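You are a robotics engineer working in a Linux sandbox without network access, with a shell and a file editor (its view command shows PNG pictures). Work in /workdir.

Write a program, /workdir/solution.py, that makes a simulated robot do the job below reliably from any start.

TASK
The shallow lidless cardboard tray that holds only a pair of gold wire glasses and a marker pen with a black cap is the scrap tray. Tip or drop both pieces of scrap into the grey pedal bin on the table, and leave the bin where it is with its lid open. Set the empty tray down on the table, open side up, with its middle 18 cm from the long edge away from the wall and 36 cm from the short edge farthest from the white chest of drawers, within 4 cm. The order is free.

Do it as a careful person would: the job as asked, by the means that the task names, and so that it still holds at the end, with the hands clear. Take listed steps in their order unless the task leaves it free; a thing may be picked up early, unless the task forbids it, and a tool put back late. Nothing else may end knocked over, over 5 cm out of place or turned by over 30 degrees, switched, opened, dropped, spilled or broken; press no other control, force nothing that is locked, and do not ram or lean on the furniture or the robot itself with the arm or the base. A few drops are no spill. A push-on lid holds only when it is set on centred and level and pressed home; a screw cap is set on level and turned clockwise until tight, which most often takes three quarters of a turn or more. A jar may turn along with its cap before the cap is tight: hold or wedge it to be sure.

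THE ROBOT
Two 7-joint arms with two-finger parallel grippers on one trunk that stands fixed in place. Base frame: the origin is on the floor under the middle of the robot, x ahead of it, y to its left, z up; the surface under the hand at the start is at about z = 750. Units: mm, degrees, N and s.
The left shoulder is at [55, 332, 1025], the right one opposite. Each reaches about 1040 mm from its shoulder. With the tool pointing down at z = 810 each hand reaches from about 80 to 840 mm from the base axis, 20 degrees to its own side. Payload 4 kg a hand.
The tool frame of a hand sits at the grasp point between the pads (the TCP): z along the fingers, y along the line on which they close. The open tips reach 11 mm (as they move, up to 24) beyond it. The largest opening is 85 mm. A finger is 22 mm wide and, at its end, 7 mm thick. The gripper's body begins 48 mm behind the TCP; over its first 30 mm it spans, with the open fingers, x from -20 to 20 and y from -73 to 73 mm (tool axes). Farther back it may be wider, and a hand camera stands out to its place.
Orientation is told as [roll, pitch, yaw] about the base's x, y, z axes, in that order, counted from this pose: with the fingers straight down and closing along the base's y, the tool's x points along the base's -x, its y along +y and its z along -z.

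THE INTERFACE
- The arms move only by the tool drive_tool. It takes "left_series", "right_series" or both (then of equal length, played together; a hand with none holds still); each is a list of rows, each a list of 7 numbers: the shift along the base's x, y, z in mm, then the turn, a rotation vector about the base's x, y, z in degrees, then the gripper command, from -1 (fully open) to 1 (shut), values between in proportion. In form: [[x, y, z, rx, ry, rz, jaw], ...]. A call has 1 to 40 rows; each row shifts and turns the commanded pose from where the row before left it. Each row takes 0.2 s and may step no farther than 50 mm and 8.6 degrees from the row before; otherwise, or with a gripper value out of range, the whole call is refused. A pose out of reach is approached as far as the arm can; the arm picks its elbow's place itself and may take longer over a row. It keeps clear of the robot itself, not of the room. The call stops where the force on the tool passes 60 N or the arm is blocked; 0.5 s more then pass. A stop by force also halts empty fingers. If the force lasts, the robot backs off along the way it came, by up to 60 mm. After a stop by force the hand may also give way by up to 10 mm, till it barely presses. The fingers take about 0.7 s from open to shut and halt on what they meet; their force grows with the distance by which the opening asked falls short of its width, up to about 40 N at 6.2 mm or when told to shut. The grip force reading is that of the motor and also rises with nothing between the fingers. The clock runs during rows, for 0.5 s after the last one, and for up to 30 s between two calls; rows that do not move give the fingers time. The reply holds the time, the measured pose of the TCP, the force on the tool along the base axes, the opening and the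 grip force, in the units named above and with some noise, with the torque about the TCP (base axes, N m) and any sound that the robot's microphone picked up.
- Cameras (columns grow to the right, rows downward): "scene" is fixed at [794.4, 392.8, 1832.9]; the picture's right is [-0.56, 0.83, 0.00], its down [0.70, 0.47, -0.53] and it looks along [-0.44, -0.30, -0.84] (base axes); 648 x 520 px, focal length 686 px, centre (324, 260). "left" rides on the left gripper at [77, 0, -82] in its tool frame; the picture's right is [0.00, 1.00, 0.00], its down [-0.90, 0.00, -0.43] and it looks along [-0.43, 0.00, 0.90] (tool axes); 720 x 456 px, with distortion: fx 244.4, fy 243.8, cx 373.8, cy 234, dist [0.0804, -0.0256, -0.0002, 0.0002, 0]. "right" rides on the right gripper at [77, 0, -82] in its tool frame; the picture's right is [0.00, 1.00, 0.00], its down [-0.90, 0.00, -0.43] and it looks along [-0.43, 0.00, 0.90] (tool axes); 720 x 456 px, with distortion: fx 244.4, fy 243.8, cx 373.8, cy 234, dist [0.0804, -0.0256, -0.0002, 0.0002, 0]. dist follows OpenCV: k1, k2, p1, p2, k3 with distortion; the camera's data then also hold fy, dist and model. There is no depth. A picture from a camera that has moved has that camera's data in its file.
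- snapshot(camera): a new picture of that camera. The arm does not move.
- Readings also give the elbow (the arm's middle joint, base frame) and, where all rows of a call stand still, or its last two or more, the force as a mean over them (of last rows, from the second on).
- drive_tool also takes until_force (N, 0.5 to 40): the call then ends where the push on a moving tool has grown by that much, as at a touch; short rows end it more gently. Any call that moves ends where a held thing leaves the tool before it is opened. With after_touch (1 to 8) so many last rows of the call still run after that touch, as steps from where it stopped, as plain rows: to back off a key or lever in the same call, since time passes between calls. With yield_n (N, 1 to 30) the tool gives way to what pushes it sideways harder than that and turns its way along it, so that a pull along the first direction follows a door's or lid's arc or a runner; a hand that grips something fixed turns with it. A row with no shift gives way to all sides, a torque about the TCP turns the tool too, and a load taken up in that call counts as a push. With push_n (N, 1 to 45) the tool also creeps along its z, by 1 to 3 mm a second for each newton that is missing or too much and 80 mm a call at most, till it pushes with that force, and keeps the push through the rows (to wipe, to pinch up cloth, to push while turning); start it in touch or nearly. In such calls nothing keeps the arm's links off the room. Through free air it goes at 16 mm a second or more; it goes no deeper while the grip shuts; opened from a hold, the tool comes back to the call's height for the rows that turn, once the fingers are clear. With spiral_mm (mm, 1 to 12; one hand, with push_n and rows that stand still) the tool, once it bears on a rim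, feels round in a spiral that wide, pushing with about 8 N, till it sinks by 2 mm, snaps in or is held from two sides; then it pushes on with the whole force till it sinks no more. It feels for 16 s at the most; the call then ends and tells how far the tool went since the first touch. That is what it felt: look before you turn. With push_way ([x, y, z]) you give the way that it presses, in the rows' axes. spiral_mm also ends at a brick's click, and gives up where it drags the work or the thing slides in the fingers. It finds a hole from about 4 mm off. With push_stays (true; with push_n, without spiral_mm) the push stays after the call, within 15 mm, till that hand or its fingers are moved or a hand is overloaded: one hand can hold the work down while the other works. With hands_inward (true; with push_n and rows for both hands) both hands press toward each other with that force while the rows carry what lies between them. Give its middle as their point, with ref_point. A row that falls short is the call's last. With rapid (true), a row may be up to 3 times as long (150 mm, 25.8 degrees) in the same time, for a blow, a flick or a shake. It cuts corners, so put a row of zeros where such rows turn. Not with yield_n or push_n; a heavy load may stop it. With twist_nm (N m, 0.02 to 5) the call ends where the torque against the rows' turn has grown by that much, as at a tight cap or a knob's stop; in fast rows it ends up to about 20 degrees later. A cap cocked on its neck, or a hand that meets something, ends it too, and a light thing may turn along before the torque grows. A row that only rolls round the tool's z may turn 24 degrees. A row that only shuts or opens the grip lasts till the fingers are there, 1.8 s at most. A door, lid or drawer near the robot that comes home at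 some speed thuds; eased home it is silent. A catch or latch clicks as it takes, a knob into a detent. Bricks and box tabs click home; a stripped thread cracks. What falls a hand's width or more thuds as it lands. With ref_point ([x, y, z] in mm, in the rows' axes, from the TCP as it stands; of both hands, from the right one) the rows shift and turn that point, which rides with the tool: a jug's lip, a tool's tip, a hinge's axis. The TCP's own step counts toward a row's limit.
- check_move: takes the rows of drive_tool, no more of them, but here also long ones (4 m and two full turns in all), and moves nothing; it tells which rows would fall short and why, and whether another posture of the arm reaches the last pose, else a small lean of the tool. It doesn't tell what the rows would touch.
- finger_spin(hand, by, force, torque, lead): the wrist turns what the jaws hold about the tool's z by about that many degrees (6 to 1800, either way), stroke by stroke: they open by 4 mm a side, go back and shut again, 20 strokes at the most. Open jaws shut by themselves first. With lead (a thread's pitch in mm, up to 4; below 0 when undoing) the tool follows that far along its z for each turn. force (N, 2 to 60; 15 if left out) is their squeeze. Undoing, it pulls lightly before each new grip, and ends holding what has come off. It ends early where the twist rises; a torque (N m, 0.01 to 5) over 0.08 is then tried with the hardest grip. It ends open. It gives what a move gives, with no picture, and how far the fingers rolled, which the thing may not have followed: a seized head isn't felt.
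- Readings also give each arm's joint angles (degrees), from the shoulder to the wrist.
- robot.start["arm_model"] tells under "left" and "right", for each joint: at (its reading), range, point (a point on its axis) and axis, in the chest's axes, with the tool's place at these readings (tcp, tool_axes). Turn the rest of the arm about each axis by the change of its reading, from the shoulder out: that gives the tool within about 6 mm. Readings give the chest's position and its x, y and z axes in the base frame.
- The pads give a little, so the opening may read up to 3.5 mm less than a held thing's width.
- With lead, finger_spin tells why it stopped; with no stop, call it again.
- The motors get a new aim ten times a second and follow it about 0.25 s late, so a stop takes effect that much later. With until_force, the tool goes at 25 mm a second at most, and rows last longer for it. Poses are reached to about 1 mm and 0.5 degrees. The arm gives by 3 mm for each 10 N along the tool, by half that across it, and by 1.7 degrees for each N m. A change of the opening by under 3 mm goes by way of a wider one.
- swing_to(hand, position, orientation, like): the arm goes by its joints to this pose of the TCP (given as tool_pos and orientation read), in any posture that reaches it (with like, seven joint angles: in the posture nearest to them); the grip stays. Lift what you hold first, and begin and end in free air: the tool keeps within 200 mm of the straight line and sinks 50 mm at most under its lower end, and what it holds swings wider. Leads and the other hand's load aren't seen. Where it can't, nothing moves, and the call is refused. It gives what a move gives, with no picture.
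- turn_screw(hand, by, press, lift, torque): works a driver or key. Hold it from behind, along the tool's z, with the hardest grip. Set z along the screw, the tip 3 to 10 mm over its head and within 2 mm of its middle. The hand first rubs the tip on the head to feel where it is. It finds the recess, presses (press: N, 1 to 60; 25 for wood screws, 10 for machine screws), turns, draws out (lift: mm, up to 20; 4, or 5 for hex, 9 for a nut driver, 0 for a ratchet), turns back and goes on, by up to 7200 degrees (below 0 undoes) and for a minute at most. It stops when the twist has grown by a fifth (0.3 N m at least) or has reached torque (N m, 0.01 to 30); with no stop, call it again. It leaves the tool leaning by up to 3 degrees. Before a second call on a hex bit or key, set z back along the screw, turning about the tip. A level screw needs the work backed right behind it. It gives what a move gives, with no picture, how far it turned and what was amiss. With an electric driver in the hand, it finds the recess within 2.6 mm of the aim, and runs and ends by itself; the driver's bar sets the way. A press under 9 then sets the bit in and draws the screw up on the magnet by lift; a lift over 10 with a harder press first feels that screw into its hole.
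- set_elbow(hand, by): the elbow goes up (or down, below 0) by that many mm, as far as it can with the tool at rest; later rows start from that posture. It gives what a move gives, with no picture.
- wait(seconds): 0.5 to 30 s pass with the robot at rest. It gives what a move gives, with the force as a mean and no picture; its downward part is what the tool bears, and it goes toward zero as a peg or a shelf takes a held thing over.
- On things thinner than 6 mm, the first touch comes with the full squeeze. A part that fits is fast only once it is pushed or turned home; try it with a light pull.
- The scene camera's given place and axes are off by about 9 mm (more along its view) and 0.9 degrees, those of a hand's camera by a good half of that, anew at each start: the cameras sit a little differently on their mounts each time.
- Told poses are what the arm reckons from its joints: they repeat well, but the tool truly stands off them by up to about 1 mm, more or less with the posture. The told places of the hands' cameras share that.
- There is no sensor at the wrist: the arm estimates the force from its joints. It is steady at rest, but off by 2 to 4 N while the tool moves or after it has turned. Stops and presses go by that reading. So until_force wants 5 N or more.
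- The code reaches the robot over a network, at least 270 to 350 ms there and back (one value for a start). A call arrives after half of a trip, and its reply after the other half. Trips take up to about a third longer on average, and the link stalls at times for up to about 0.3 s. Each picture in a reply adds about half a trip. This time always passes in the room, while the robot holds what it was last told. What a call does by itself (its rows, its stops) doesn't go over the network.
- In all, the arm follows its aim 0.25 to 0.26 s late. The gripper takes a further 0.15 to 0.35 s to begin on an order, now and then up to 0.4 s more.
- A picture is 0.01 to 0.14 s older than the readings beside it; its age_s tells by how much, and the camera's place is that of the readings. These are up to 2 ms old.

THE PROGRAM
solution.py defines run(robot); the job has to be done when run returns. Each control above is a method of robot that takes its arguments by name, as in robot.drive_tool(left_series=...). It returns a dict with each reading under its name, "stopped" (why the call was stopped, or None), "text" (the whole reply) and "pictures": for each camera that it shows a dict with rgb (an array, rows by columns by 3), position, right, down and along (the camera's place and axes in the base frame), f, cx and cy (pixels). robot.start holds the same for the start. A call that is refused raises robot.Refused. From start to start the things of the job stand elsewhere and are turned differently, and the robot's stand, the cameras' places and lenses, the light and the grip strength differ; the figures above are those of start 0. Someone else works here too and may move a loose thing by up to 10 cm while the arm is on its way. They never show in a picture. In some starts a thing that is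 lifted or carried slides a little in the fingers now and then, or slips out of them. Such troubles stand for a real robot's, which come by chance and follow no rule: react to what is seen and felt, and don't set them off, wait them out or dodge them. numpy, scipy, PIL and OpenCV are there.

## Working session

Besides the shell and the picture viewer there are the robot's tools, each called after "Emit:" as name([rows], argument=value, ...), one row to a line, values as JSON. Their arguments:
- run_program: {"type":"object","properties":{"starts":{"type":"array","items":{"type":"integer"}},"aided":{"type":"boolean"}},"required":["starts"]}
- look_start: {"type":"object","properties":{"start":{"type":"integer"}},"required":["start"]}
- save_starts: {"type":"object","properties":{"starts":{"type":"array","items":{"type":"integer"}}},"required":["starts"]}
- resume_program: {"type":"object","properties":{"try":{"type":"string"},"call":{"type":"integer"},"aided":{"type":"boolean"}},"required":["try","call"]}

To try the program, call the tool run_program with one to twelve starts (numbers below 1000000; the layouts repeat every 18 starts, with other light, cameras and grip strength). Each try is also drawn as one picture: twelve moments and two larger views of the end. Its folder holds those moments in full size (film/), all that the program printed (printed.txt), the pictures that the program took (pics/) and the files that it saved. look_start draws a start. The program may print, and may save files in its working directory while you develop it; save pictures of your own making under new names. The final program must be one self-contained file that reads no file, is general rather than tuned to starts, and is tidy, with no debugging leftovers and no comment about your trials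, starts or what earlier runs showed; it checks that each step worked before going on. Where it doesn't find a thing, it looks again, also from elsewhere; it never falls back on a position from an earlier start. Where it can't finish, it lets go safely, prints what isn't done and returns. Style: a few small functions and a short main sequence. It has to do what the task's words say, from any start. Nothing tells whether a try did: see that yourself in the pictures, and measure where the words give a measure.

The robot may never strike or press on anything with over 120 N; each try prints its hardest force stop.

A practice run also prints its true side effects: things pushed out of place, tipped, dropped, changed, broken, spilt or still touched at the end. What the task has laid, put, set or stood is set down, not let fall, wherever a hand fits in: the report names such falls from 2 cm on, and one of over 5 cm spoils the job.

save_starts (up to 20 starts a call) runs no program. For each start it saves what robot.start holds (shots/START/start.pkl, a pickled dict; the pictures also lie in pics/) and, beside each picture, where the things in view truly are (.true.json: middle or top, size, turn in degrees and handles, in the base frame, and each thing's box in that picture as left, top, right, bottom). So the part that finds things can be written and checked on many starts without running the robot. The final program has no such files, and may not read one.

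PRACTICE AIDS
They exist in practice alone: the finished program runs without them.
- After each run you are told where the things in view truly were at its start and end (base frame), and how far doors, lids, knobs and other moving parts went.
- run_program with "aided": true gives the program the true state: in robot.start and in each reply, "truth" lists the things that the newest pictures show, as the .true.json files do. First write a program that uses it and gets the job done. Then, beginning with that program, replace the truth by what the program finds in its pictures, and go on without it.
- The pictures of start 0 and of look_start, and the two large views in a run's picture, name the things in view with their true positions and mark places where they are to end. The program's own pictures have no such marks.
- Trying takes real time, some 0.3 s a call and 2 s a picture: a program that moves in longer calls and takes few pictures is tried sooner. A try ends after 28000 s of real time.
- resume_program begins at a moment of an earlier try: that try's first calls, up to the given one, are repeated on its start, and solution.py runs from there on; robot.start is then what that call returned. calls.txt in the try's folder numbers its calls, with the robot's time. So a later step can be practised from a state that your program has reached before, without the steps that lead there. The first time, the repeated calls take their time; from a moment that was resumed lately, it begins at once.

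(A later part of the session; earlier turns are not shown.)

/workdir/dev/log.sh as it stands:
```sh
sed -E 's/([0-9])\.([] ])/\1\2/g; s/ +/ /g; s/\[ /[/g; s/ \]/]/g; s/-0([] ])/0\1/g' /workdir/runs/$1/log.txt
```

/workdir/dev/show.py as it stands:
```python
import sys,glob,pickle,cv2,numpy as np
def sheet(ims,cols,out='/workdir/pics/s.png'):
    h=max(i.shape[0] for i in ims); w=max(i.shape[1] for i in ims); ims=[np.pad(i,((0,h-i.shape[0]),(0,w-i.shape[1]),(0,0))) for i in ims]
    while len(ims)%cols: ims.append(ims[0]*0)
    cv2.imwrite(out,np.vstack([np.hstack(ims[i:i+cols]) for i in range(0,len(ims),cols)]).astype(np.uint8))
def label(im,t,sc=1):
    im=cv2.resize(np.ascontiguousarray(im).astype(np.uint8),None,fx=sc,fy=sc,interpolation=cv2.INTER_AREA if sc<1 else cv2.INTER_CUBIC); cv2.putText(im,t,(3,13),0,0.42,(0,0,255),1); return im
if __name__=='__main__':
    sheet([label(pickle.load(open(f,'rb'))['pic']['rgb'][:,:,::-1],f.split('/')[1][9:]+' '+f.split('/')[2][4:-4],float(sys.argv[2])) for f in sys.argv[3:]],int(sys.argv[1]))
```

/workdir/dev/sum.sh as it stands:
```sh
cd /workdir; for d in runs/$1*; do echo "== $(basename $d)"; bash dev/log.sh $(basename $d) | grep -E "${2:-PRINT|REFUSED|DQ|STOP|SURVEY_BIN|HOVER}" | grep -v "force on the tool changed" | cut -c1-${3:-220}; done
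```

Emit:
run_program(starts=[100,101,102,103,104,106,107,108,109,111,112,113], aided=true)

```text
start 100: the program ran to its end; ended at 273 s after 108 calls; force stops 0; side effects: none; picture: runs/011_start100/film.png
truly, at the start (base frame, mm): gold wire glasses middle [417.0, -52.0, 766.0], turned -90.0 degrees; marker pen middle [575.0, -64.0, 762.0], turned -93.0 degrees; left stock box middle [480.0, -50.0, 779.0], turned -90.0 degrees; packing table top [745.0, 50.0, 750.0], turned -90.0 degrees; pedal bin lid middle [590.0, 185.0, 1224.0], turned to 94.0 degrees (shut 0.0, open 94.0); pedal bin middle [454.0, 244.0, 922.0], turned -114.0 degrees; pedal middle [316.0, 304.0, 789.0], turned to -0.0 degrees (shut 0.0, open 6.0)
truly, at the end (base frame, mm): left stock box middle [485.0, -242.0, 779.0], turned -90.0 degrees; packing table top [745.0, 50.0, 750.0], turned -90.0 degrees
truly, parts that move: pedal bin lid turns from 0 (shut) to 94 (open) degrees: 94 at the start, 94 to 94 on the way, 94 at the end; pedal turns from 0 (shut) to 6 (open) degrees: -0 at the start, -0 to -0 on the way, -0 at the end; right temple arm turns from 88 (shut) to 0 (open) degrees: 87.6 at the start, 0 to 87.7 on the way, 0 at the end; left temple arm turns from 85 (shut) to 0 (open) degrees: 85 at the start, -0 to 85 on the way, -0 at the end; left temple arm turns from 85 (shut) to 0 (open) degrees: 85 at the start, 85 to 85 on the way, 85 at the end; left temple arm turns from 85 (shut) to 0 (open) degrees: -0 at the start, -0 to -0 on the way, -0 at the end; right temple arm turns from 88 (shut) to 0 (open) degrees: 87.6 at the start, 87.6 to 87.6 on the way, 87.6 at the end; right temple arm turns from 88 (shut) to 0 (open) degrees: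 0 at the start, 0 to 0 on the way, 0 at the end

start 101: the program ran to its end; ended at 265 s after 103 calls; force stops 0; side effects: none; picture: runs/011_start101/film.png
truly, at the start (base frame, mm): gold wire glasses middle [467.0, -2.0, 766.0], turned -90.0 degrees; marker pen middle [625.0, -14.0, 762.0], turned -93.0 degrees; left stock box middle [530.0, 0.0, 779.0], turned -90.0 degrees; packing table top [795.0, 100.0, 750.0], turned -90.0 degrees; pedal bin lid middle [460.0, 489.0, 1224.0], turned to 94.0 degrees (shut 0.0, open 94.0); pedal bin middle [476.0, 342.0, 922.0], turned 6.0 degrees; pedal middle [493.0, 193.0, 789.0], turned to -0.0 degrees (shut 0.0, open 6.0)
truly, at the end (base frame, mm): gold wire glasses middle [407.0, 348.0, 787.0], turned -83.0 degrees; left stock box middle [530.0, 0.0, 779.0], turned -90.0 degrees; packing table top [795.0, 100.0, 750.0], turned -90.0 degrees; pedal bin lid middle [460.0, 489.0, 1224.0], turned to 94.0 degrees (shut 0.0, open 94.0)
truly, parts that move: pedal bin lid turns from 0 (shut) to 94 (open) degrees: 94 at the start, 94 to 94 on the way, 94 at the end; pedal turns from 0 (shut) to 6 (open) degrees: -0 at the start, -0 to -0 on the way, -0 at the end; right temple arm turns from 88 (shut) to 0 (open) degrees: 87.6 at the start, 87.6 to 87.6 on the way, 87.6 at the end; left temple arm turns from 85 (shut) to 0 (open) degrees: 85 at the start, 85 to 85 on the way, 85 at the end; left temple arm turns from 85 (shut) to 0 (open) degrees: -0 at the start, -0 to -0 on the way, -0 at the end; right temple arm turns from 88 (shut) to 0 (open) degrees: 0 at the start, 0 to 0 on the way, 0 at the end; corner tab turns from 0 (shut) to 90 (open) degrees: 0 at the start, 0 to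 0 on the way, 0 at the end; corner tab turns from 0 (shut) to 90 (open) degrees: 5 at the start, 5 to 5 on the way, 5 at the end
place_tray: the tray has been moved
place_tray: the tray has been moved
place_tray: the tray has been moved
place_tray: the tray has been moved
Not done: the tray is not in its place.

start 102: the program ran to its end; ended at 263 s after 106 calls; force stops 0; side effects: none; picture: runs/011_start102/film.png
truly, at the start (base frame, mm): gold wire glasses middle [367.0, -2.0, 766.0], turned -90.0 degrees; bin top [420.0, 268.0, 774.0], turned -162.0 degrees; marker pen middle [525.0, -14.0, 762.0], turned -93.0 degrees; left stock box middle [430.0, 0.0, 779.0], turned -90.0 degrees; packing table top [695.0, 100.0, 750.0], turned -90.0 degrees; pedal bin lid middle [465.0, 127.0, 1224.0], turned to 94.0 degrees (shut 0.0, open 94.0); pedal bin middle [420.0, 268.0, 922.0], turned -162.0 degrees; pedal middle [374.0, 411.0, 789.0], turned to -0.0 degrees (shut 0.0, open 6.0); box near end wall middle [646.0, 266.0, 806.0], turned to 3.0 degrees (shut 0.0, open 90.0); corner tab middle [654.0, 312.0, 805.0], turned to 0.0 degrees (shut 0.0, open 90.0); box near end wall middle [645.0, 264.0, 803.0], turned to 0.0 degrees (shut 0.0, open 90.0); corner tab middle [641.0, 219.0, 807.0], turned to 5.0 degrees (shut 0.0, open 90.0); lid ear middle [662.0, 357.0, 804.0], turned to 0.0 degrees (shut 0.0, open 90.0); corner tab middle [641.0, 217.0, 804.0], turned to 0.0 degrees (shut 0.0, open 90.0)
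truly, at the end (base frame, mm): left stock box middle [423.0, -183.0, 779.0], turned -90.0 degrees; packing table top [695.0, 100.0, 750.0], turned -90.0 degrees
truly, parts that move: pedal bin lid turns from 0 (shut) to 94 (open) degrees: 94 at the start, 94 to 94 on the way, 94 at the end; pedal turns from 0 (shut) to 6 (open) degrees: -0 at the start, -0 to -0 on the way, -0 at the end; box near end wall turns from 0 (shut) to 90 (open) degrees: 3 at the start, 3 to 3 on the way, 3 at the end; corner tab turns from 0 (shut) to 90 (open) degrees: 0 at the start, 0 to 5 on the way, 5 at the end; box near end wall turns from 0 (shut) to 90 (open) degrees: 0 at the start, 0 to 0 on the way, 0 at the end; lid ear turns from 0 (shut) to 90 (open) degrees: 0 at the start, 0 to 0 on the way, 0 at the end; corner tab turns from 0 (shut) to 90 (open) degrees: 0 at the start, 0 to 0 on the way, 0 at the end; right temple arm turns from 88 (shut) to 0 (open) degrees: 87.6 at the start, 0 to 87.7 on the way, 0 at the end

start 103: the program ran to its end; ended at 247 s after 101 calls; force stops 0; side effects: none; picture: runs/011_start103/film.png
truly, at the start (base frame, mm): gold wire glasses middle [467.0, -52.0, 766.0], turned -90.0 degrees; bin top [547.0, 222.0, 774.0], turned 17.0 degrees; marker pen middle [625.0, -64.0, 762.0], turned -93.0 degrees; left stock box middle [530.0, -50.0, 779.0], turned -90.0 degrees; packing table top [795.0, 50.0, 750.0], turned -90.0 degrees; pedal bin lid middle [504.0, 364.0, 1224.0], turned to 94.0 degrees (shut 0.0, open 94.0); pedal bin middle [547.0, 222.0, 922.0], turned 17.0 degrees; pedal middle [590.0, 78.0, 789.0], turned to -0.0 degrees (shut 0.0, open 6.0); box near end wall middle [746.0, 216.0, 806.0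], turned to 3.0 degrees (shut 0.0, open 90.0); corner tab middle [741.0, 169.0, 807.0], turned to 5.0 degrees (shut 0.0, open 90.0); box near end wall middle [745.0, 214.0, 803.0], turned to 0.0 degrees (shut 0.0, open 90.0); corner tab middle [741.0, 167.0, 804.0], turned to 0.0 degrees (shut 0.0, open 90.0); corner tab middle [754.0, 262.0, 805.0], turned to 0.0 degrees (shut 0.0, open 90.0); lid ear middle [762.0, 307.0, 804.0], turned to 0.0 degrees (shut 0.0, open 90.0)
truly, at the end (base frame, mm): left stock box middle [529.0, -237.0, 779.0], turned -90.0 degrees; packing table top [795.0, 50.0, 750.0], turned -90.0 degrees; pedal bin lid middle [504.0, 364.0, 1224.0], turned to 94.0 degrees (shut 0.0, open 94.0)
truly, parts that move: pedal bin lid turns from 0 (shut) to 94 (open) degrees: 94 at the start, 94 to 94 on the way, 94 at the end; pedal turns from 0 (shut) to 6 (open) degrees: -0 at the start, -0 to -0 on the way, -0 at the end; box near end wall turns from 0 (shut) to 90 (open) degrees: 3 at the start, 3 to 3 on the way, 3 at the end; corner tab turns from 0 (shut) to 90 (open) degrees: 5 at the start, 0 to 5 on the way, 0 at the end; box near end wall turns from 0 (shut) to 90 (open) degrees: 0 at the start, 0 to 0 on the way, 0 at the end; corner tab turns from 0 (shut) to 90 (open) degrees: 0 at the start, 0 to 0 on the way, 0 at the end; lid ear turns from 0 (shut) to 90 (open) degrees: 0 at the start, 0 to 0 on the way, 0 at the end; right temple arm turns from 88 (shut) to 0 (open) degrees: 87.6 at the start, 0 to 87.6 on the way, 0 at the end

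start 104: the program ran to its end; ended at 241 s after 100 calls; force stops 0; side effects: none; picture: runs/011_start104/film.png
truly, at the start (base frame, mm): gold wire glasses middle [467.0, -52.0, 766.0], turned -90.0 degrees; bin top [515.0, 268.0, 774.0], turned 60.0 degrees; marker pen middle [625.0, -64.0, 762.0], turned -93.0 degrees; left stock box middle [530.0, -50.0, 779.0], turned -90.0 degrees; packing table top [795.0, 50.0, 750.0], turned -90.0 degrees; pedal bin lid middle [387.0, 341.0, 1224.0], turned to 94.0 degrees (shut 0.0, open 94.0); pedal bin middle [515.0, 268.0, 922.0], turned 60.0 degrees; pedal middle [645.0, 194.0, 789.0], turned to -0.0 degrees (shut 0.0, open 6.0); box near end wall middle [746.0, 216.0, 806.0], turned to 3.0 degrees (shut 0.0, open 90.0); corner tab middle [741.0, 169.0, 807.0], turned to 5.0 degrees (shut 0.0, open 90.0); box near end wall middle [745.0, 214.0, 803.0], turned to 0.0 degrees (shut 0.0, open 90.0); corner tab middle [741.0, 167.0, 804.0], turned to 0.0 degrees (shut 0.0, open 90.0); corner tab middle [754.0, 262.0, 805.0], turned to 0.0 degrees (shut 0.0, open 90.0); lid ear middle [762.0, 307.0, 804.0], turned to 0.0 degrees (shut 0.0, open 90.0)
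truly, at the end (base frame, mm): left stock box middle [532.0, -238.0, 779.0], turned -90.0 degrees; packing table top [795.0, 50.0, 750.0], turned -90.0 degrees; pedal bin lid middle [387.0, 341.0, 1224.0], turned to 94.0 degrees (shut 0.0, open 94.0)
truly, parts that move: pedal bin lid turns from 0 (shut) to 94 (open) degrees: 94 at the start, 94 to 94 on the way, 94 at the end; pedal turns from 0 (shut) to 6 (open) degrees: -0 at the start, -0 to -0 on the way, -0 at the end; box near end wall turns from 0 (shut) to 90 (open) degrees: 3 at the start, 3 to 3 on the way, 3 at the end; corner tab turns from 0 (shut) to 90 (open) degrees: 5 at the start, 0 to 5 on the way, 5 at the end; box near end wall turns from 0 (shut) to 90 (open) degrees: 0 at the start, 0 to 0 on the way, 0 at the end; corner tab turns from 0 (shut) to 90 (open) degrees: 0 at the start, 0 to 0 on the way, 0 at the end; lid ear turns from 0 (shut) to 90 (open) degrees: 0 at the start, 0 to 0 on the way, 0 at the end; right temple arm turns from 88 (shut) to 0 (open) degrees: 87.6 at the start, 0 to 87.7 on the way, 0 at the end

start 106: the program ran to its end; ended at 132 s after 55 calls; force stops 0; side effects: none; picture: runs/011_start106/film.png
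truly, at the start (base frame, mm): gold wire glasses middle [367.0, -2.0, 766.0], turned -90.0 degrees; bin top [431.0, 344.0, 774.0], turned -20.0 degrees; marker pen middle [525.0, -14.0, 762.0], turned -93.0 degrees; left stock box middle [430.0, 0.0, 779.0], turned -90.0 degrees; packing table top [695.0, 100.0, 750.0], turned -90.0 degrees; pedal bin lid middle [480.0, 483.0, 1224.0], turned to 94.0 degrees (shut 0.0, open 94.0); pedal bin middle [431.0, 344.0, 922.0], turned -20.0 degrees; pedal middle [381.0, 203.0, 789.0], turned to -0.0 degrees (shut 0.0, open 6.0); box near end wall middle [646.0, 266.0, 806.0], turned to 3.0 degrees (shut 0.0, open 90.0); corner tab middle [654.0, 312.0, 805.0], turned to 0.0 degrees (shut 0.0, open 90.0); box near end wall middle [645.0, 264.0, 803.0], turned to 0.0 degrees (shut 0.0, open 90.0); corner tab middle [641.0, 219.0, 807.0], turned to 5.0 degrees (shut 0.0, open 90.0); lid ear middle [662.0, 357.0, 804.0], turned to 0.0 degrees (shut 0.0, open 90.0); corner tab middle [641.0, 217.0, 804.0], turned to 0.0 degrees (shut 0.0, open 90.0)
truly, at the end (base frame, mm): gold wire glasses middle [367.0, -2.0, 766.0], turned -90.0 degrees; bin top [431.0, 344.0, 774.0], turned -20.0 degrees; marker pen middle [525.0, -14.0, 762.0], turned -93.0 degrees; left stock box middle [430.0, 0.0, 779.0], turned -90.0 degrees; packing table top [695.0, 100.0, 750.0], turned -90.0 degrees; pedal bin lid middle [480.0, 483.0, 1224.0], turned to 94.0 degrees (shut 0.0, open 94.0); right temple arm middle [377.0, 4.0, 761.0], turned to 87.6 degrees (shut 88.0, open 0.0); left temple arm middle [377.0, -6.0, 755.0], turned to 85.0 degrees (shut 85.0, open 0.0); pedal middle [381.0, 203.0, 789.0], turned to -0.0 degrees (shut 0.0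, open 6.0); marker cap middle [525.0, 38.0, 762.0], turned -90.0 degrees; pedal bin middle [431.0, 344.0, 922.0], turned -20.0 degrees; left temple arm middle [650.0, -59.0, 779.0], turned to -0.0 degrees (shut 85.0, open 0.0); corner tab middle [641.0, 219.0, 807.0], turned to 5.0 degrees (shut 0.0, open 90.0); corner tab middle [641.0, 217.0, 804.0], turned to 0.0 degrees (shut 0.0, open 90.0); box near end wall middle [645.0, 264.0, 803.0], turned to 0.0 degrees (shut 0.0, open 90.0); box near end wall middle [646.0, 266.0, 806.0], turned to 3.0 degrees (shut 0.0, open 90.0)
truly, parts that move: pedal bin lid turns from 0 (shut) to 94 (open) degrees: 94 at the start, 94 to 94 on the way, 94 at the end; pedal turns from 0 (shut) to 6 (open) degrees: -0 at the start, -0 to -0 on the way, -0 at the end; box near end wall turns from 0 (shut) to 90 (open) degrees: 3 at the start, 3 to 3 on the way, 3 at the end; corner tab turns from 0 (shut) to 90 (open) degrees: 0 at the start, 0 to 5 on the way, 5 at the end; box near end wall turns from 0 (shut) to 90 (open) degrees: 0 at the start, 0 to 0 on the way, 0 at the end; lid ear turns from 0 (shut) to 90 (open) degrees: 0 at the start, 0 to 0 on the way, 0 at the end; corner tab turns from 0 (shut) to 90 (open) degrees: 0 at the start, 0 to 0 on the way, 0 at the end; box near end wall turns from 0 (shut) to 90 (open) degrees: 3 at the start, 3 to 3 on the way, 3 at the end
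survey: the tray is not to be seen
survey: the tray is not to be seen
survey: the tray is not to be seen
survey: the tray is not to be seen
Not done: nothing was moved, for the table, the tray and the bin were not all found.

start 107: the program ran to its end; ended at 270 s after 103 calls; force stops 0; side effects: none; picture: runs/011_start107/film.png
truly, at the start (base frame, mm): gold wire glasses middle [367.0, -52.0, 766.0], turned -90.0 degrees; bin top [438.0, 280.0, 774.0], turned -107.0 degrees; marker pen middle [525.0, -64.0, 762.0], turned -93.0 degrees; left stock box middle [430.0, -50.0, 779.0], turned -90.0 degrees; packing table top [695.0, 50.0, 750.0], turned -90.0 degrees; pedal bin lid middle [579.0, 236.0, 1224.0], turned to 94.0 degrees (shut 0.0, open 94.0); pedal bin middle [438.0, 280.0, 922.0], turned -107.0 degrees; pedal middle [295.0, 325.0, 789.0], turned to -0.0 degrees (shut 0.0, open 6.0); corner tab middle [654.0, 262.0, 805.0], turned to 0.0 degrees (shut 0.0, open 90.0); lid ear middle [662.0, 307.0, 804.0], turned to 0.0 degrees (shut 0.0, open 90.0); lid ear middle [646.0, 466.0, 814.0], turned to 90.0 degrees (shut 0.0, open 90.0); box near end wall middle [646.0, 216.0, 806.0], turned to 3.0 degrees (shut 0.0, open 90.0); box near end wall middle [645.0, 214.0, 803.0], turned to 0.0 degrees (shut 0.0, open 90.0)
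truly, at the end (base frame, mm): left stock box middle [424.0, -233.0, 779.0], turned -90.0 degrees; packing table top [695.0, 50.0, 750.0], turned -90.0 degrees
truly, parts that move: pedal bin lid turns from 0 (shut) to 94 (open) degrees: 94 at the start, 94 to 94 on the way, 94 at the end; pedal turns from 0 (shut) to 6 (open) degrees: -0 at the start, -0 to -0 on the way, -0 at the end; corner tab turns from 0 (shut) to 90 (open) degrees: 0 at the start, 0 to 5 on the way, 5 at the end; lid ear turns from 0 (shut) to 90 (open) degrees: 0 at the start, 0 to 0 on the way, 0 at the end; lid ear turns from 0 (shut) to 90 (open) degrees: 90 at the start, 90 to 90 on the way, 90 at the end; box near end wall turns from 0 (shut) to 90 (open) degrees: 3 at the start, 3 to 3 on the way, 3 at the end; box near end wall turns from 0 (shut) to 90 (open) degrees: 0 at the start, 0 to 0 on the way, 0 at the end; right temple arm turns from 88 (shut) to 0 (open) degrees: 87.6 at the start, 0 to 87.6 on the way, 0 at the end

start 108: the program ran to its end; ended at 131 s after 55 calls; force stops 0; side effects: none; picture: runs/011_start108/film.png
truly, at the start (base frame, mm): gold wire glasses middle [417.0, -52.0, 766.0], turned -90.0 degrees; marker pen middle [575.0, -64.0, 762.0], turned -93.0 degrees; left stock box middle [480.0, -50.0, 779.0], turned -90.0 degrees; packing table top [745.0, 50.0, 750.0], turned -90.0 degrees; pedal bin lid middle [618.0, 315.0, 1224.0], turned to 94.0 degrees (shut 0.0, open 94.0); pedal bin middle [474.0, 280.0, 922.0], turned -76.0 degrees; pedal middle [328.0, 244.0, 789.0], turned to -0.0 degrees (shut 0.0, open 6.0)
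truly, at the end (base frame, mm): gold wire glasses middle [417.0, -52.0, 766.0], turned -90.0 degrees; marker pen middle [575.0, -64.0, 762.0], turned -93.0 degrees; left stock box middle [480.0, -50.0, 779.0], turned -90.0 degrees; packing table top [745.0, 50.0, 750.0], turned -90.0 degrees; right temple arm middle [427.0, -46.0, 761.0], turned to 87.6 degrees (shut 88.0, open 0.0); left temple arm middle [427.0, -56.0, 755.0], turned to 85.0 degrees (shut 85.0, open 0.0); pedal bin lid middle [618.0, 315.0, 1224.0], turned to 94.0 degrees (shut 0.0, open 94.0); marker cap middle [575.0, -12.0, 762.0], turned -90.0 degrees; pedal bin middle [474.0, 280.0, 922.0], turned -76.0 degrees; left temple arm middle [700.0, -109.0, 779.0], turned to -0.0 degrees (shut 85.0, open 0.0); pedal middle [328.0, 244.0, 789.0], turned to -0.0 degrees (shut 0.0, open 6.0); corner tab middle [691.0, 169.0, 807.0], turned to 5.0 degrees (shut 0.0, open 90.0); corner tab middle [691.0, 167.0, 804.0], turned to 0.0 degrees (shut 0.0, open 90.0); box near end wall middle [695.0, 214.0, 803.0], turned to 0.0 degrees (shut 0.0, open 90.0); box near end wall middle [696.0, 216.0, 806.0], turned to 3.0 degrees (shut 0.0, open 90.0); clear glasses middle [796.0, -104.0, 775.0], turned 136.0 degrees
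truly, parts that move: pedal bin lid turns from 0 (shut) to 94 (open) degrees: 94 at the start, 94 to 94 on the way, 94 at the end; pedal turns from 0 (shut) to 6 (open) degrees: -0 at the start, -0 to -0 on the way, -0 at the end; left temple arm turns from 85 (shut) to 0 (open) degrees: 85 at the start, 85 to 85 on the way, 85 at the end; right temple arm turns from 88 (shut) to 0 (open) degrees: 87.6 at the start, 87.6 to 87.6 on the way, 87.6 at the end; left temple arm turns from 85 (shut) to 0 (open) degrees: 85 at the start, 85 to 85 on the way, 85 at the end; right temple arm turns from 88 (shut) to 0 (open) degrees: 87.6 at the start, 87.6 to 87.6 on the way, 87.6 at the end; left temple arm turns from 85 (shut) to 0 (open) degrees: -0 at the start, -0 to -0 on the way, -0 at the end; right temple arm turns from 88 (shut) to 0 (open) degrees: 0 at the start, 0 to 0 on the way, 0 at the end
survey: the tray is not to be seen
survey: the tray is not to be seen
survey: the tray is not to be seen
survey: the tray is not to be seen
Not done: nothing was moved, for the table, the tray and the bin were not all found.

start 109: the program ran to its end; ended at 340 s after 140 calls; force stops 0; side effects: none; picture: runs/011_start109/film.png
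truly, at the start (base frame, mm): gold wire glasses middle [417.0, -2.0, 766.0], turned -90.0 degrees; marker pen middle [575.0, -14.0, 762.0], turned -93.0 degrees; left stock box middle [480.0, 0.0, 779.0], turned -90.0 degrees; packing table top [745.0, 100.0, 750.0], turned -90.0 degrees; pedal bin lid middle [553.0, 173.0, 1224.0], turned to 94.0 degrees (shut 0.0, open 94.0); pedal bin middle [459.0, 287.0, 922.0], turned -140.0 degrees; pedal middle [363.0, 402.0, 789.0], turned to -0.0 degrees (shut 0.0, open 6.0)
truly, at the end (base frame, mm): left stock box middle [479.0, -188.0, 779.0], turned -89.0 degrees; packing table top [745.0, 100.0, 750.0], turned -90.0 degrees
truly, parts that move: pedal bin lid turns from 0 (shut) to 94 (open) degrees: 94 at the start, 94 to 94 on the way, 94 at the end; pedal turns from 0 (shut) to 6 (open) degrees: -0 at the start, -0 to -0 on the way, -0 at the end; right temple arm turns from 88 (shut) to 0 (open) degrees: 87.6 at the start, 0 to 87.7 on the way, 0 at the end; left temple arm turns from 85 (shut) to 0 (open) degrees: 85 at the start, 85 to 85 on the way, 85 at the end; left temple arm turns from 85 (shut) to 0 (open) degrees: -0 at the start, -0 to -0 on the way, -0 at the end; right temple arm turns from 88 (shut) to 0 (open) degrees: 87.6 at the start, 87.6 to 87.6 on the way, 87.6 at the end; right temple arm turns from 88 (shut) to 0 (open) degrees: 0 at the start, 0 to 0 on the way, 0 at the end; corner tab turns from 0 (shut) to 90 (open) degrees: 0 at the start, 0 to 0 on the way, 0 at the end
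discard: the marker pen is not in the fingers
discard: the marker pen is not in the fingers

start 111: the program ran to its end; ended at 259 s after 104 calls; force stops 0; side effects: none; picture: runs/011_start111/film.png
truly, at the start (base frame, mm): gold wire glasses middle [417.0, -52.0, 766.0], turned -90.0 degrees; bin top [505.0, 301.0, 774.0], turned 97.0 degrees; marker pen middle [575.0, -64.0, 762.0], turned -93.0 degrees; left stock box middle [480.0, -50.0, 779.0], turned -90.0 degrees; packing table top [745.0, 50.0, 750.0], turned -90.0 degrees; pedal bin lid middle [358.0, 284.0, 1224.0], turned to 94.0 degrees (shut 0.0, open 94.0); pedal bin middle [505.0, 301.0, 922.0], turned 97.0 degrees; pedal middle [654.0, 318.0, 789.0], turned to -0.0 degrees (shut 0.0, open 6.0); lid ear middle [712.0, 307.0, 804.0], turned to 0.0 degrees (shut 0.0, open 90.0); corner tab middle [704.0, 262.0, 805.0], turned to 0.0 degrees (shut 0.0, open 90.0); box near end wall middle [696.0, 216.0, 806.0], turned to 3.0 degrees (shut 0.0, open 90.0); box near end wall middle [695.0, 214.0, 803.0], turned to 0.0 degrees (shut 0.0, open 90.0); corner tab middle [691.0, 169.0, 807.0], turned to 5.0 degrees (shut 0.0, open 90.0); corner tab middle [691.0, 167.0, 804.0], turned to 0.0 degrees (shut 0.0, open 90.0); tuck flap middle [775.0, 470.0, 843.0], turned to 90.0 degrees (shut 0.0, open 105.0); posting box lid middle [775.0, 483.0, 815.0], turned to 0.0 degrees (shut 90.0, open 0.0)
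truly, at the end (base frame, mm): left stock box middle [481.0, -239.0, 779.0], turned -90.0 degrees; packing table top [745.0, 50.0, 750.0], turned -90.0 degrees; pedal bin lid middle [358.0, 284.0, 1224.0], turned to 94.0 degrees (shut 0.0, open 94.0)
truly, parts that move: pedal bin lid turns from 0 (shut) to 94 (open) degrees: 94 at the start, 94 to 94 on the way, 94 at the end; pedal turns from 0 (shut) to 6 (open) degrees: -0 at the start, -0 to -0 on the way, -0 at the end; lid ear turns from 0 (shut) to 90 (open) degrees: 0 at the start, 0 to 0 on the way, 0 at the end; corner tab turns from 0 (shut) to 90 (open) degrees: 0 at the start, 0 to 5 on the way, 5 at the end; box near end wall turns from 0 (shut) to 90 (open) degrees: 3 at the start, 3 to 3 on the way, 3 at the end; box near end wall turns from 0 (shut) to 90 (open) degrees: 0 at the start, 0 to 0 on the way, 0 at the end; corner tab turns from 0 (shut) to 90 (open) degrees: 0 at the start, 0 to 0 on the way, 0 at the end; tuck flap turns from 0 (shut) to 105 (open) degrees: 90 at the start, 90 to 90 on the way, 90 at the end

start 112: the program ran to its end; ended at 323 s after 121 calls; force stops 0; side effects: none; picture: runs/011_start112/film.png
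truly, at the start (base frame, mm): gold wire glasses middle [417.0, -52.0, 766.0], turned -90.0 degrees; marker pen middle [575.0, -64.0, 762.0], turned -93.0 degrees; left stock box middle [480.0, -50.0, 779.0], turned -90.0 degrees; packing table top [745.0, 50.0, 750.0], turned -90.0 degrees; pedal bin lid middle [491.0, 170.0, 1224.0], turned to 94.0 degrees (shut 0.0, open 94.0); pedal bin middle [477.0, 317.0, 922.0], turned -175.0 degrees; pedal middle [463.0, 466.0, 789.0], turned to -0.0 degrees (shut 0.0, open 6.0)
truly, at the end (base frame, mm): left stock box middle [480.0, -51.0, 779.0], turned -90.0 degrees; packing table top [745.0, 50.0, 750.0], turned -90.0 degrees
truly, parts that move: pedal bin lid turns from 0 (shut) to 94 (open) degrees: 94 at the start, 94 to 94 on the way, 94 at the end; pedal turns from 0 (shut) to 6 (open) degrees: -0 at the start, -0 to -0 on the way, -0 at the end; right temple arm turns from 88 (shut) to 0 (open) degrees: 87.6 at the start, 0 to 87.7 on the way, 0 at the end; left temple arm turns from 85 (shut) to 0 (open) degrees: 85 at the start, 85 to 85 on the way, 85 at the end; left temple arm turns from 85 (shut) to 0 (open) degrees: -0 at the start, -0 to -0 on the way, -0 at the end; right temple arm turns from 88 (shut) to 0 (open) degrees: 87.6 at the start, 87.6 to 87.6 on the way, 87.6 at the end; right temple arm turns from 88 (shut) to 0 (open) degrees: 0 at the start, 0 to 0 on the way, 0 at the end; corner tab turns from 0 (shut) to 90 (open) degrees: 0 at the start, 0 to 0 on the way, 0 at the end
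place_tray: the tray has been moved
place_tray: the tray has been moved
place_tray: the tray has been moved
place_tray: the tray has been moved
Not done: the tray is not in its place.

start 113: the program ran to its end; ended at 256 s after 105 calls; force stops 0; side effects: none; picture: runs/011_start113/film.png
truly, at the start (base frame, mm): gold wire glasses middle [417.0, -52.0, 766.0], turned -90.0 degrees; marker pen middle [575.0, -64.0, 762.0], turned -93.0 degrees; left stock box middle [480.0, -50.0, 779.0], turned -90.0 degrees; packing table top [745.0, 50.0, 750.0], turned -90.0 degrees; pedal bin lid middle [590.0, 149.0, 1224.0], turned to 94.0 degrees (shut 0.0, open 94.0); pedal bin middle [457.0, 214.0, 922.0], turned -116.0 degrees; pedal middle [322.0, 280.0, 789.0], turned to -0.0 degrees (shut 0.0, open 6.0)
truly, at the end (base frame, mm): left stock box middle [482.0, -239.0, 779.0], turned -91.0 degrees; packing table top [745.0, 50.0, 750.0], turned -90.0 degrees
truly, parts that move: pedal bin lid turns from 0 (shut) to 94 (open) degrees: 94 at the start, 94 to 94 on the way, 94 at the end; pedal turns from 0 (shut) to 6 (open) degrees: -0 at the start, -0 to -0 on the way, -0 at the end; right temple arm turns from 88 (shut) to 0 (open) degrees: 87.6 at the start, 0 to 87.7 on the way, 0 at the end; left temple arm turns from 85 (shut) to 0 (open) degrees: 85 at the start, 85 to 85 on the way, 85 at the end; left temple arm turns from 85 (shut) to 0 (open) degrees: -0 at the start, -0 to -0 on the way, -0 at the end; right temple arm turns from 88 (shut) to 0 (open) degrees: 87.6 at the start, 87.6 to 87.6 on the way, 87.6 at the end; right temple arm turns from 88 (shut) to 0 (open) degrees: 0 at the start, 0 to 0 on the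 way, 0 at the end; corner tab turns from 0 (shut) to 90 (open) degrees: 0 at the start, 0 to 0 on the way, 0 at the end
```

```bash
cd /workdir; bash dev/sum.sh 011 "REFUSED|DQ|STOP|SURVEY_BIN|FIT table|CALIB" 160; bash dev/log.sh 011_start106 | grep -E "FIT|CALIB" | head -9;  bash dev/log.sh 011_start108 | grep -E "FIT|CALIB" | head -9
```

```text
== 011_start100
FIT table's corner [299 -607] -0.4 z750 s0.90
CALIBRATE [5 0 2] [480 -50]
SURVEY_BIN [450 245] -27.0 z1095 s0.68 watched [437 255] -27.0 z1095 s0.69
REFUSED right it found no way there; nothing moved [16 -5 -28 99 -36 30 68] [50 12 -10 106 -56 -12 30] [436 199 1181]
FIT table's corner [300 -601] -0.4 z750 s0.81
 sw r 265 [420 -293 1116] [-7 -23 74] F [0 -1 1] w 85.3 DQ[22 -1 22 0 -1 0 0][-95 1 -80 98 -23 75 -88] 
== 011_start101
FIT table's corner [348 -551] 0.4 z750 s0.85
CALIBRATE [5 -1 -7] [530 -1]
SURVEY_BIN [471 345] 99.0 z1095 s0.82 watched [483 352] 99.0 z1095 s0.44
FIT table's corner [354 -550] 1.1 z750 s0.85
FIT table's corner [351 -550] 0.4 z750 s0.87
FIT table's corner [354 -550] 1.1 z750 s0.86
FIT table's corner [354 -550] 1.1 z750 s0.86
== 011_start102
FIT table's corner [246 -556] 0.4 z750 s0.93
CALIBRATE [4 7 1] [430 0]
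 sw l 61 [152 507 1354] [44 50 -169] F [-1 0 -1] w 85.2 DQ[-13 10 18 1 -16 4 20][41 -59 39 72 -2 105 8] 
SURVEY_BIN [417 270] -75.0 z1095 s0.41 watched [416 274] -75.0 z1095 s0.77
FIT table's corner [252 -547] 1.1 z750 s0.82
== 011_start103
FIT table's corner [345 -603] -0.4 z750 s0.85
CALIBRATE [3 0 0] [529 -49]
SURVEY_BIN [542 227] 108.0 z1095 s0.83 watched [543 237] 105.0 z1095 s0.30
 dr r 148 [586 -65 790] [20 0 -90] F [0 -1 4] w 15.2 STOP stopped in row 6 (right hand): the held thing left the tool; the comma G[541 274 794 -124 63] M[597 -6
FIT table's corner [351 -598] 0.4 z750 s0.91
== 011_start104
FIT table's corner [352 -609] 0.4 z750 s0.80
CALIBRATE [6 -5 -4] [528 -50]
SURVEY_BIN [510 266] 147.0 z1095 s0.87 watched [510 283] 153.0 z1095 s0.19
FIT table's corner [348 -598] -0.4 z750 s0.87
== 011_start106
FIT table's corner [248 -549] 0.4 z750 s0.92
FIT table's corner [599 -212] 18.0 z750 s0.26
FIT table's corner [252 -550] 0.4 z750 s0.84
FIT table's corner [553 -212] 9.8 z750 s0.29
FIT table's corner [252 -552] 1.1 z750 s0.83
FIT table's corner [549 -172] 9.8 z750 s0.34
FIT table's corner [252 -549] 0.4 z750 s0.83
== 011_start107
FIT table's corner [251 -604] 0.4 z750 s0.90
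CALIBRATE [5 0 1] [430 -50]
 sw l 68 [176 592 1235] [-22 80 109] F [0 1 6] w 85.2 DQ[-17 -25 45 -1 -32 2 41][-118 90 -144 80 15 100 42] 
SURVEY_BIN [436 288] -21.0 z1095 s0.61 watched [454 268] -21.0 z1095 s0.82
FIT table's corner [252 -598] 1.1 z750 s0.84
== 011_start108
FIT table's corner [300 -601] 0.0 z750 s0.88
FIT table's corner [138 -171] -7.9 z750 s0.30
FIT table's corner [302 -603] -0.4 z750 s0.92
FIT table's corner [165 -201] 0.0 z750 s0.45
FIT table's corner [302 -603] -0.4 z750 s0.91
FIT table's corner [168 -206] 0.4 z750 s0.48
FIT table's corner [304 -604] 0.4 z750 s0.90
== 011_start109
FIT table's corner [296 -550] 0.4 z750 s0.94
CALIBRATE [2 7 -1] [479 -1]
 sw l 63 [173 525 1321] [65 -4 -126] F [0 -2 0] w 85.1 DQ[-32 -43 68 -1 -56 18 68][-126 70 -151 78 16 99 -69] 
SURVEY_BIN [457 285] -51.0 z1095 s0.60 watched [456 300] -54.0 z1095 s0.77
FIT table's corner [300 -550] 0.4 z750 s0.84
== 011_start111
FIT table's corner [306 -590] 0.4 z750 s0.93
CALIBRATE [-5 0 -6] [480 -52]
SURVEY_BIN [505 301] -177.0 z1095 s0.89 watched [513 302] -174.0 z1095 s0.70
FIT table's corner [302 -600] 0.0 z750 s0.87
== 011_start112
FIT table's corner [305 -607] 0.8 z750 s0.91
CALIBRATE [5 -1 -3] [481 -51]
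 sw l 68 [199 547 1335] [56 41 -153] F [6 4 0] w 85.1 DQ[-11 15 22 0 -20 7 23][41 -57 52 74 -5 99 6] 
SURVEY_BIN [476 309] -87.0 z1095 s0.90 watched [472 328] -87.0 z1095 s0.78
 dr r 96 [420 -88 780] [-4 0 -89] F [1 0 0] w 47.7 STOP stopped in row 1 (right hand): the held thing left the tool; the comma G[419 -52 766 -89 5] M[575 -64 76
REFUSED right it found no way there; nothing moved [51 10 -7 45 1 68 -2] [51 34 -28 15 9 66 -11] [405 329 1462]
FIT table's corner [302 -600] 0.4 z750 s0.80
FIT table's corner [302 -603] 1.1 z750 s0.82
FIT table's corner [302 -600] 0.4 z750 s0.82
FIT table's corner [302 -600] 0.4 z750 s0.82
== 011_start113
FIT table's corner [302 -603] 0.4 z750 s0.93
CALIBRATE [-1 -4 5] [482 -51]
SURVEY_BIN [457 211] -24.0 z1095 s0.54 watched [460 205] -21.0 z1095 s0.80
FIT table's corner [302 -600] 0.0 z750 s0.89
FIT table's corner [248 -549] 0.4 z750 s0.92
FIT tray [426 9] 0.0 z808 s0.37
FIT tray [371 -538] -5.2 z808 s0.10
FIT tray [434 4] 0.4 z808 s0.28
FIT tray [430 2] 0.0 z808 s0.40
FIT tray [431 -1] 0.0 z808 s0.43
FIT table's corner [599 -212] 18.0 z750 s0.26
FIT table's corner [252 -550] 0.4 z750 s0.84
FIT tray [431 -1] 0.0 z808 s0.44
FIT table's corner [300 -601] 0.0 z750 s0.88
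FIT tray [482 -43] 0.0 z808 s0.30
FIT tray [328 -296] -90.4 z808 s0.23
FIT tray [327 -440] 89.6 z808 s0.17
FIT tray [488 -52] -0.4 z808 s0.35
FIT tray [480 -52] -0.4 z808 s0.29
FIT table's corner [138 -171] -7.9 z750 s0.30
FIT table's corner [302 -603] -0.4 z750 s0.92
FIT tray [480 -52] -0.4 z808 s0.29
```

```bash
cd /workdir; cat dev/data.py; bash dev/log.sh 011_start109 | grep -n -E "snap|PRINT|HOVER|FIT m| dr " | sed -n '38,95p' | cut -c1-190; ls runs/011_start101/snap* runs/011_start112/snap* | tail -50 | xargs -n1 basename | tr '\n' ' '
```

```text
import pickle,json,glob,numpy as np
def shot(s):
    d=pickle.load(open(f'/workdir/shots/{s}/start.pkl','rb')); T={}
    for c in ('scene','left','right'):
        for t in json.load(open(f'/workdir/shots/{s}/pics/000_{c}.true.json'))['things']: T[t['name']]=t
    return d,T
def things(t): return {x['name']:x for x in (t['things'] if isinstance(t,dict) else t)}
def snaps(run):
    out=[]
    for f in sorted(glob.glob(f'/workdir/runs/{run}/snap*.pkl')):
        d=pickle.load(open(f,'rb')); d['name']=f.split('/')[-1][:-4]; d['T']=things(d['truth']) if d.get('truth') else {}; out.append(d)
    return out
def lid_az(T): return (T['pedal bin']['yaw']+90+180)%360-180
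def corner(T): return np.array(T['left stock box']['centre'][:2])-[180,550]
def start(run):
    d=pickle.load(open(f'/workdir/runs/{run}/start.pkl','rb')); return d,things(d['truth'])
class FakeRobot:
    Refused=KeyError
    def __init__(s,d): s.start=d
79: dr r 147 [528 -2 863] [24 0 -88] F [-1 -2 -2] w 34.0 
80: dr r 152 [562 -1 785] [24 0 -88] F [-1 0 0] w 34.0 
81: dr r 153 [562 0 788] [24 0 -88] F [-1 0 4] w 15.5 G[456 300 794 -124 59] M[575 -14 762 -168 90] T[480 0 779 -90 0]
82: dr r 154 [562 0 788] [24 0 -88] F [-3 0 2] w 15.2 G[456 300 794 -124 59] M[574 -14 762 -171 90] T[480 0 779 -90 0]
83: dr r 156 [528 -2 789] [24 0 -88] F [-2 1 0] w 15.2 G[456 300 794 -124 59] M[572 -14 762 -98 90] T[480 0 779 -90 0]
84: dr r 158 [528 -2 788] [24 0 -88] F [2 0 0] w 34.0 
85: dr r 160 [540 -1 787] [1 0 -88] F [-1 1 8] w 34.0 G[456 300 794 -124 59] M[574 -13 762 -11 90] T[480 0 779 -90 0]
86: dr r 162 [541 -1 787] [0 1 -88] F [-1 0 2] w 34.0 STOP stopped in row 1 (right hand): the force on the tool changed by as muc G[456 300 794 -124 59] M[575 -12 762 -14 90] T[480 0 779 -90
87: dr r 164 [540 -1 786] [0 0 -88] F [0 -1 0] w 0.0 G[456 300 794 -124 59] M[577 -12 762 -111 90] T[480 0 779 -90 0]
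88:PRINT discard: the marker pen is not in the fingers
89: dr r 165 [540 -1 786] [0 0 -88] F [0 -1 0] w 20.0 
90: dr r 168 [540 -1 868] [0 0 -88] F [0 1 0] w 20.0 
91: snap 21 left
93: dr r 174 [483 -61 935] [0 11 -85] F [-1 -2 1] w 84.7 
94: snap 22 right
96:FIT marker pen [575 -8] 91.9 z765 s0.86
100:HOVER [-5 180 0 -24] gap 2.1
101: dr r 185 [530 -14 863] [24 0 -88] F [1 0 -1] w 34.0 
102: snap 23 right
103:FIT marker pen [575 -9] 93.4 z765 s0.82
104: dr r 186 [531 -16 864] [24 0 -87] F [-1 -1 -1] w 34.0 
105: dr r 191 [565 -15 785] [24 0 -87] F [0 0 3] w 34.0 
106: dr r 193 [565 -15 788] [24 0 -87] F [-2 0 3] w 15.2 G[456 300 794 -124 59] M[577 -12 762 -175 90] T[480 0 779 -90 0]
107: dr r 194 [565 -15 788] [24 0 -87] F [-2 0 -1] w 15.2 G[456 300 794 -124 59] M[577 -12 762 179 90] T[480 0 779 -90 0]
108: dr r 196 [531 -17 788] [24 0 -87] F [0 1 1] w 15.2 G[456 300 794 -124 59] M[570 -13 762 -98 90] T[480 0 779 -90 0]
109: dr r 197 [531 -16 788] [24 0 -87] F [1 1 0] w 34.0 
110: dr r 200 [542 -15 788] [1 0 -87] F [-1 0 8] w 35.9 G[456 300 794 -124 59] M[565 -12 765 2 90] T[480 0 779 -90 0]
111: dr r 201 [540 -16 776] [0 0 -86] F [-1 0 5] w 37.4 G[456 300 794 -124 59] M[562 -12 766 2 90] T[480 0 779 -90 0]
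112: dr r 203 [540 -16 776] [-1 0 -86] F [-3 0 8] w 0.0 G[456 300 794 -124 59] M[569 -12 762 2 90] T[494 1 779 -90 0]
113:PRINT discard: the marker pen is not in the fingers
114: dr r 205 [540 -16 776] [-1 0 -86] F [-2 1 1] w 20.0 G[456 300 794 -124 59] M[579 -11 762 2 90] T[504 1 779 -90 0]
115: dr r 208 [541 -17 865] [0 0 -86] F [1 1 1] w 20.0 
116: snap 24 left
118: dr r 213 [475 -60 935] [0 11 -93] F [1 2 1] w 85.1 
119: snap 25 right
121:FIT marker pen [578 -6] 93.8 z765 s0.89
123:HOVER [-5 180 0 -8] gap 5.9
124: dr r 221 [564 -12 865] [8 0 -86] F [0 1 2] w 34.4 
125: snap 26 right
126:FIT marker pen [577 -8] 92.2 z765 s0.84
127: dr r 223 [563 -14 864] [8 0 -88] F [2 2 0] w 34.4 
128: dr r 227 [575 -13 781] [8 0 -88] F [-1 -2 2] w 34.4 
129: dr r 229 [575 -13 782] [8 0 -88] F [0 -2 3] w 18.5 G[456 300 794 -124 59] M[578 -11 763 2 90] T[504 1 779 -90 0]
130: dr r 230 [574 -14 784] [8 0 -88] F [0 -3 1] w 18.5 G[456 300 794 -124 59] M[578 -11 765 2 90] T[504 1 779 -90 0]
131: dr r 232 [556 -14 784] [8 0 -88] F [-2 -3 1] w 18.5 G[456 300 794 -124 59] M[559 -12 765 2 90] T[504 1 779 -90 0]
132: dr r 233 [557 -14 784] [8 0 -88] F [-1 -3 1] w 34.4 G[456 300 794 -124 59] M[561 -12 762 2 90] T[504 1 779 -90 0]
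133: dr r 235 [559 -13 782] [0 0 -88] F [-1 -4 2] w 34.4 
134: dr r 236 [559 -15 778] [0 0 -88] F [0 2 1] w 34.4 
135: dr r 237 [559 -14 778] [0 0 -88] F [0 2 2] w 18.1 G[456 300 794 -124 59] M[559 -12 762 2 90] T[504 1 779 -90 0]
136: dr r 240 [559 -14 878] [0 0 -88] F [-1 2 0] w 18.1 G[456 300 794 -124 59] M[559 -12 862 2 90] T[504 1 779 -90 0]
137: snap 27 left
143: snap 28 right
144: dr r 259 [423 271 1211] [62 72 -58] F [3 0 2] w 85.1 heard: thud G[434 312 787 -118 5] M[422 308 802 47 106] T[504 1 779 -90 0]
148: snap 29 right
151: snap 30 right
154: snap 31 right
157: snap 32 right
158: dr r 294 [503 -81 881] [0 0 1] F [0 2 0] w 40.3 
snap22_right.pkl snap23_right.pkl snap24_right.pkl snap25_right.pkl snap26_right.pkl snap27_right.pkl snap28_right.pkl snap29_right.pkl snap30_right.pkl snap31_right.pkl snap32_right.pkl snap33_right.pkl snap34_right.pkl snap35_right.pkl snap01_right.pkl snap02_left.pkl snap03_scene.pkl snap04_right.pkl snap05_right.pkl snap06_right.pkl snap07_scene.pkl snap08_right.pkl snap09_right.pkl snap10_left.pkl snap11_right.pkl snap12_scene.pkl snap13_left.pkl snap14_right.pkl snap15_right.pkl snap16_left.pkl snap17_right.pkl snap18_right.pkl snap19_left.pkl snap20_right.pkl snap21_right.pkl snap22_left.pkl snap23_right.pkl snap24_right.pkl snap25_right.pkl snap26_right.pkl snap27_right.pkl snap28_right.pkl snap29_right.pkl snap30_right.pkl snap31_right.pkl snap32_right.pkl snap33_right.pkl snap34_right.pkl snap35_right.pkl snap36_right.pkl 
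```

```bash
cd /workdir; bash dev/log.sh 011_start101 | grep -B3 -m1 "has been moved"; bash dev/log.sh 011_start112 | grep -B3 -m1 "has been moved"; python dev/show.py 2 0.8 runs/011_start106/snap07_right.pkl runs/011_start108/snap07_right.pkl runs/011_start101/snap26_right.pkl runs/011_start112/snap27_right.pkl
```

```text
FIT tray [530 -1] 0.4 z808 s0.87
 sw r 190 [531 -82 881] [0 0 0] F [-1 1 0] w 85.2 
 snap 26 right
PRINT place_tray: the tray has been moved
FIT tray [480 -52] 0.0 z808 s0.90
 sw r 235 [480 -133 881] [0 0 0] F [0 -2 0] w 84.7 
 snap 27 right
PRINT place_tray: the tray has been moved
```

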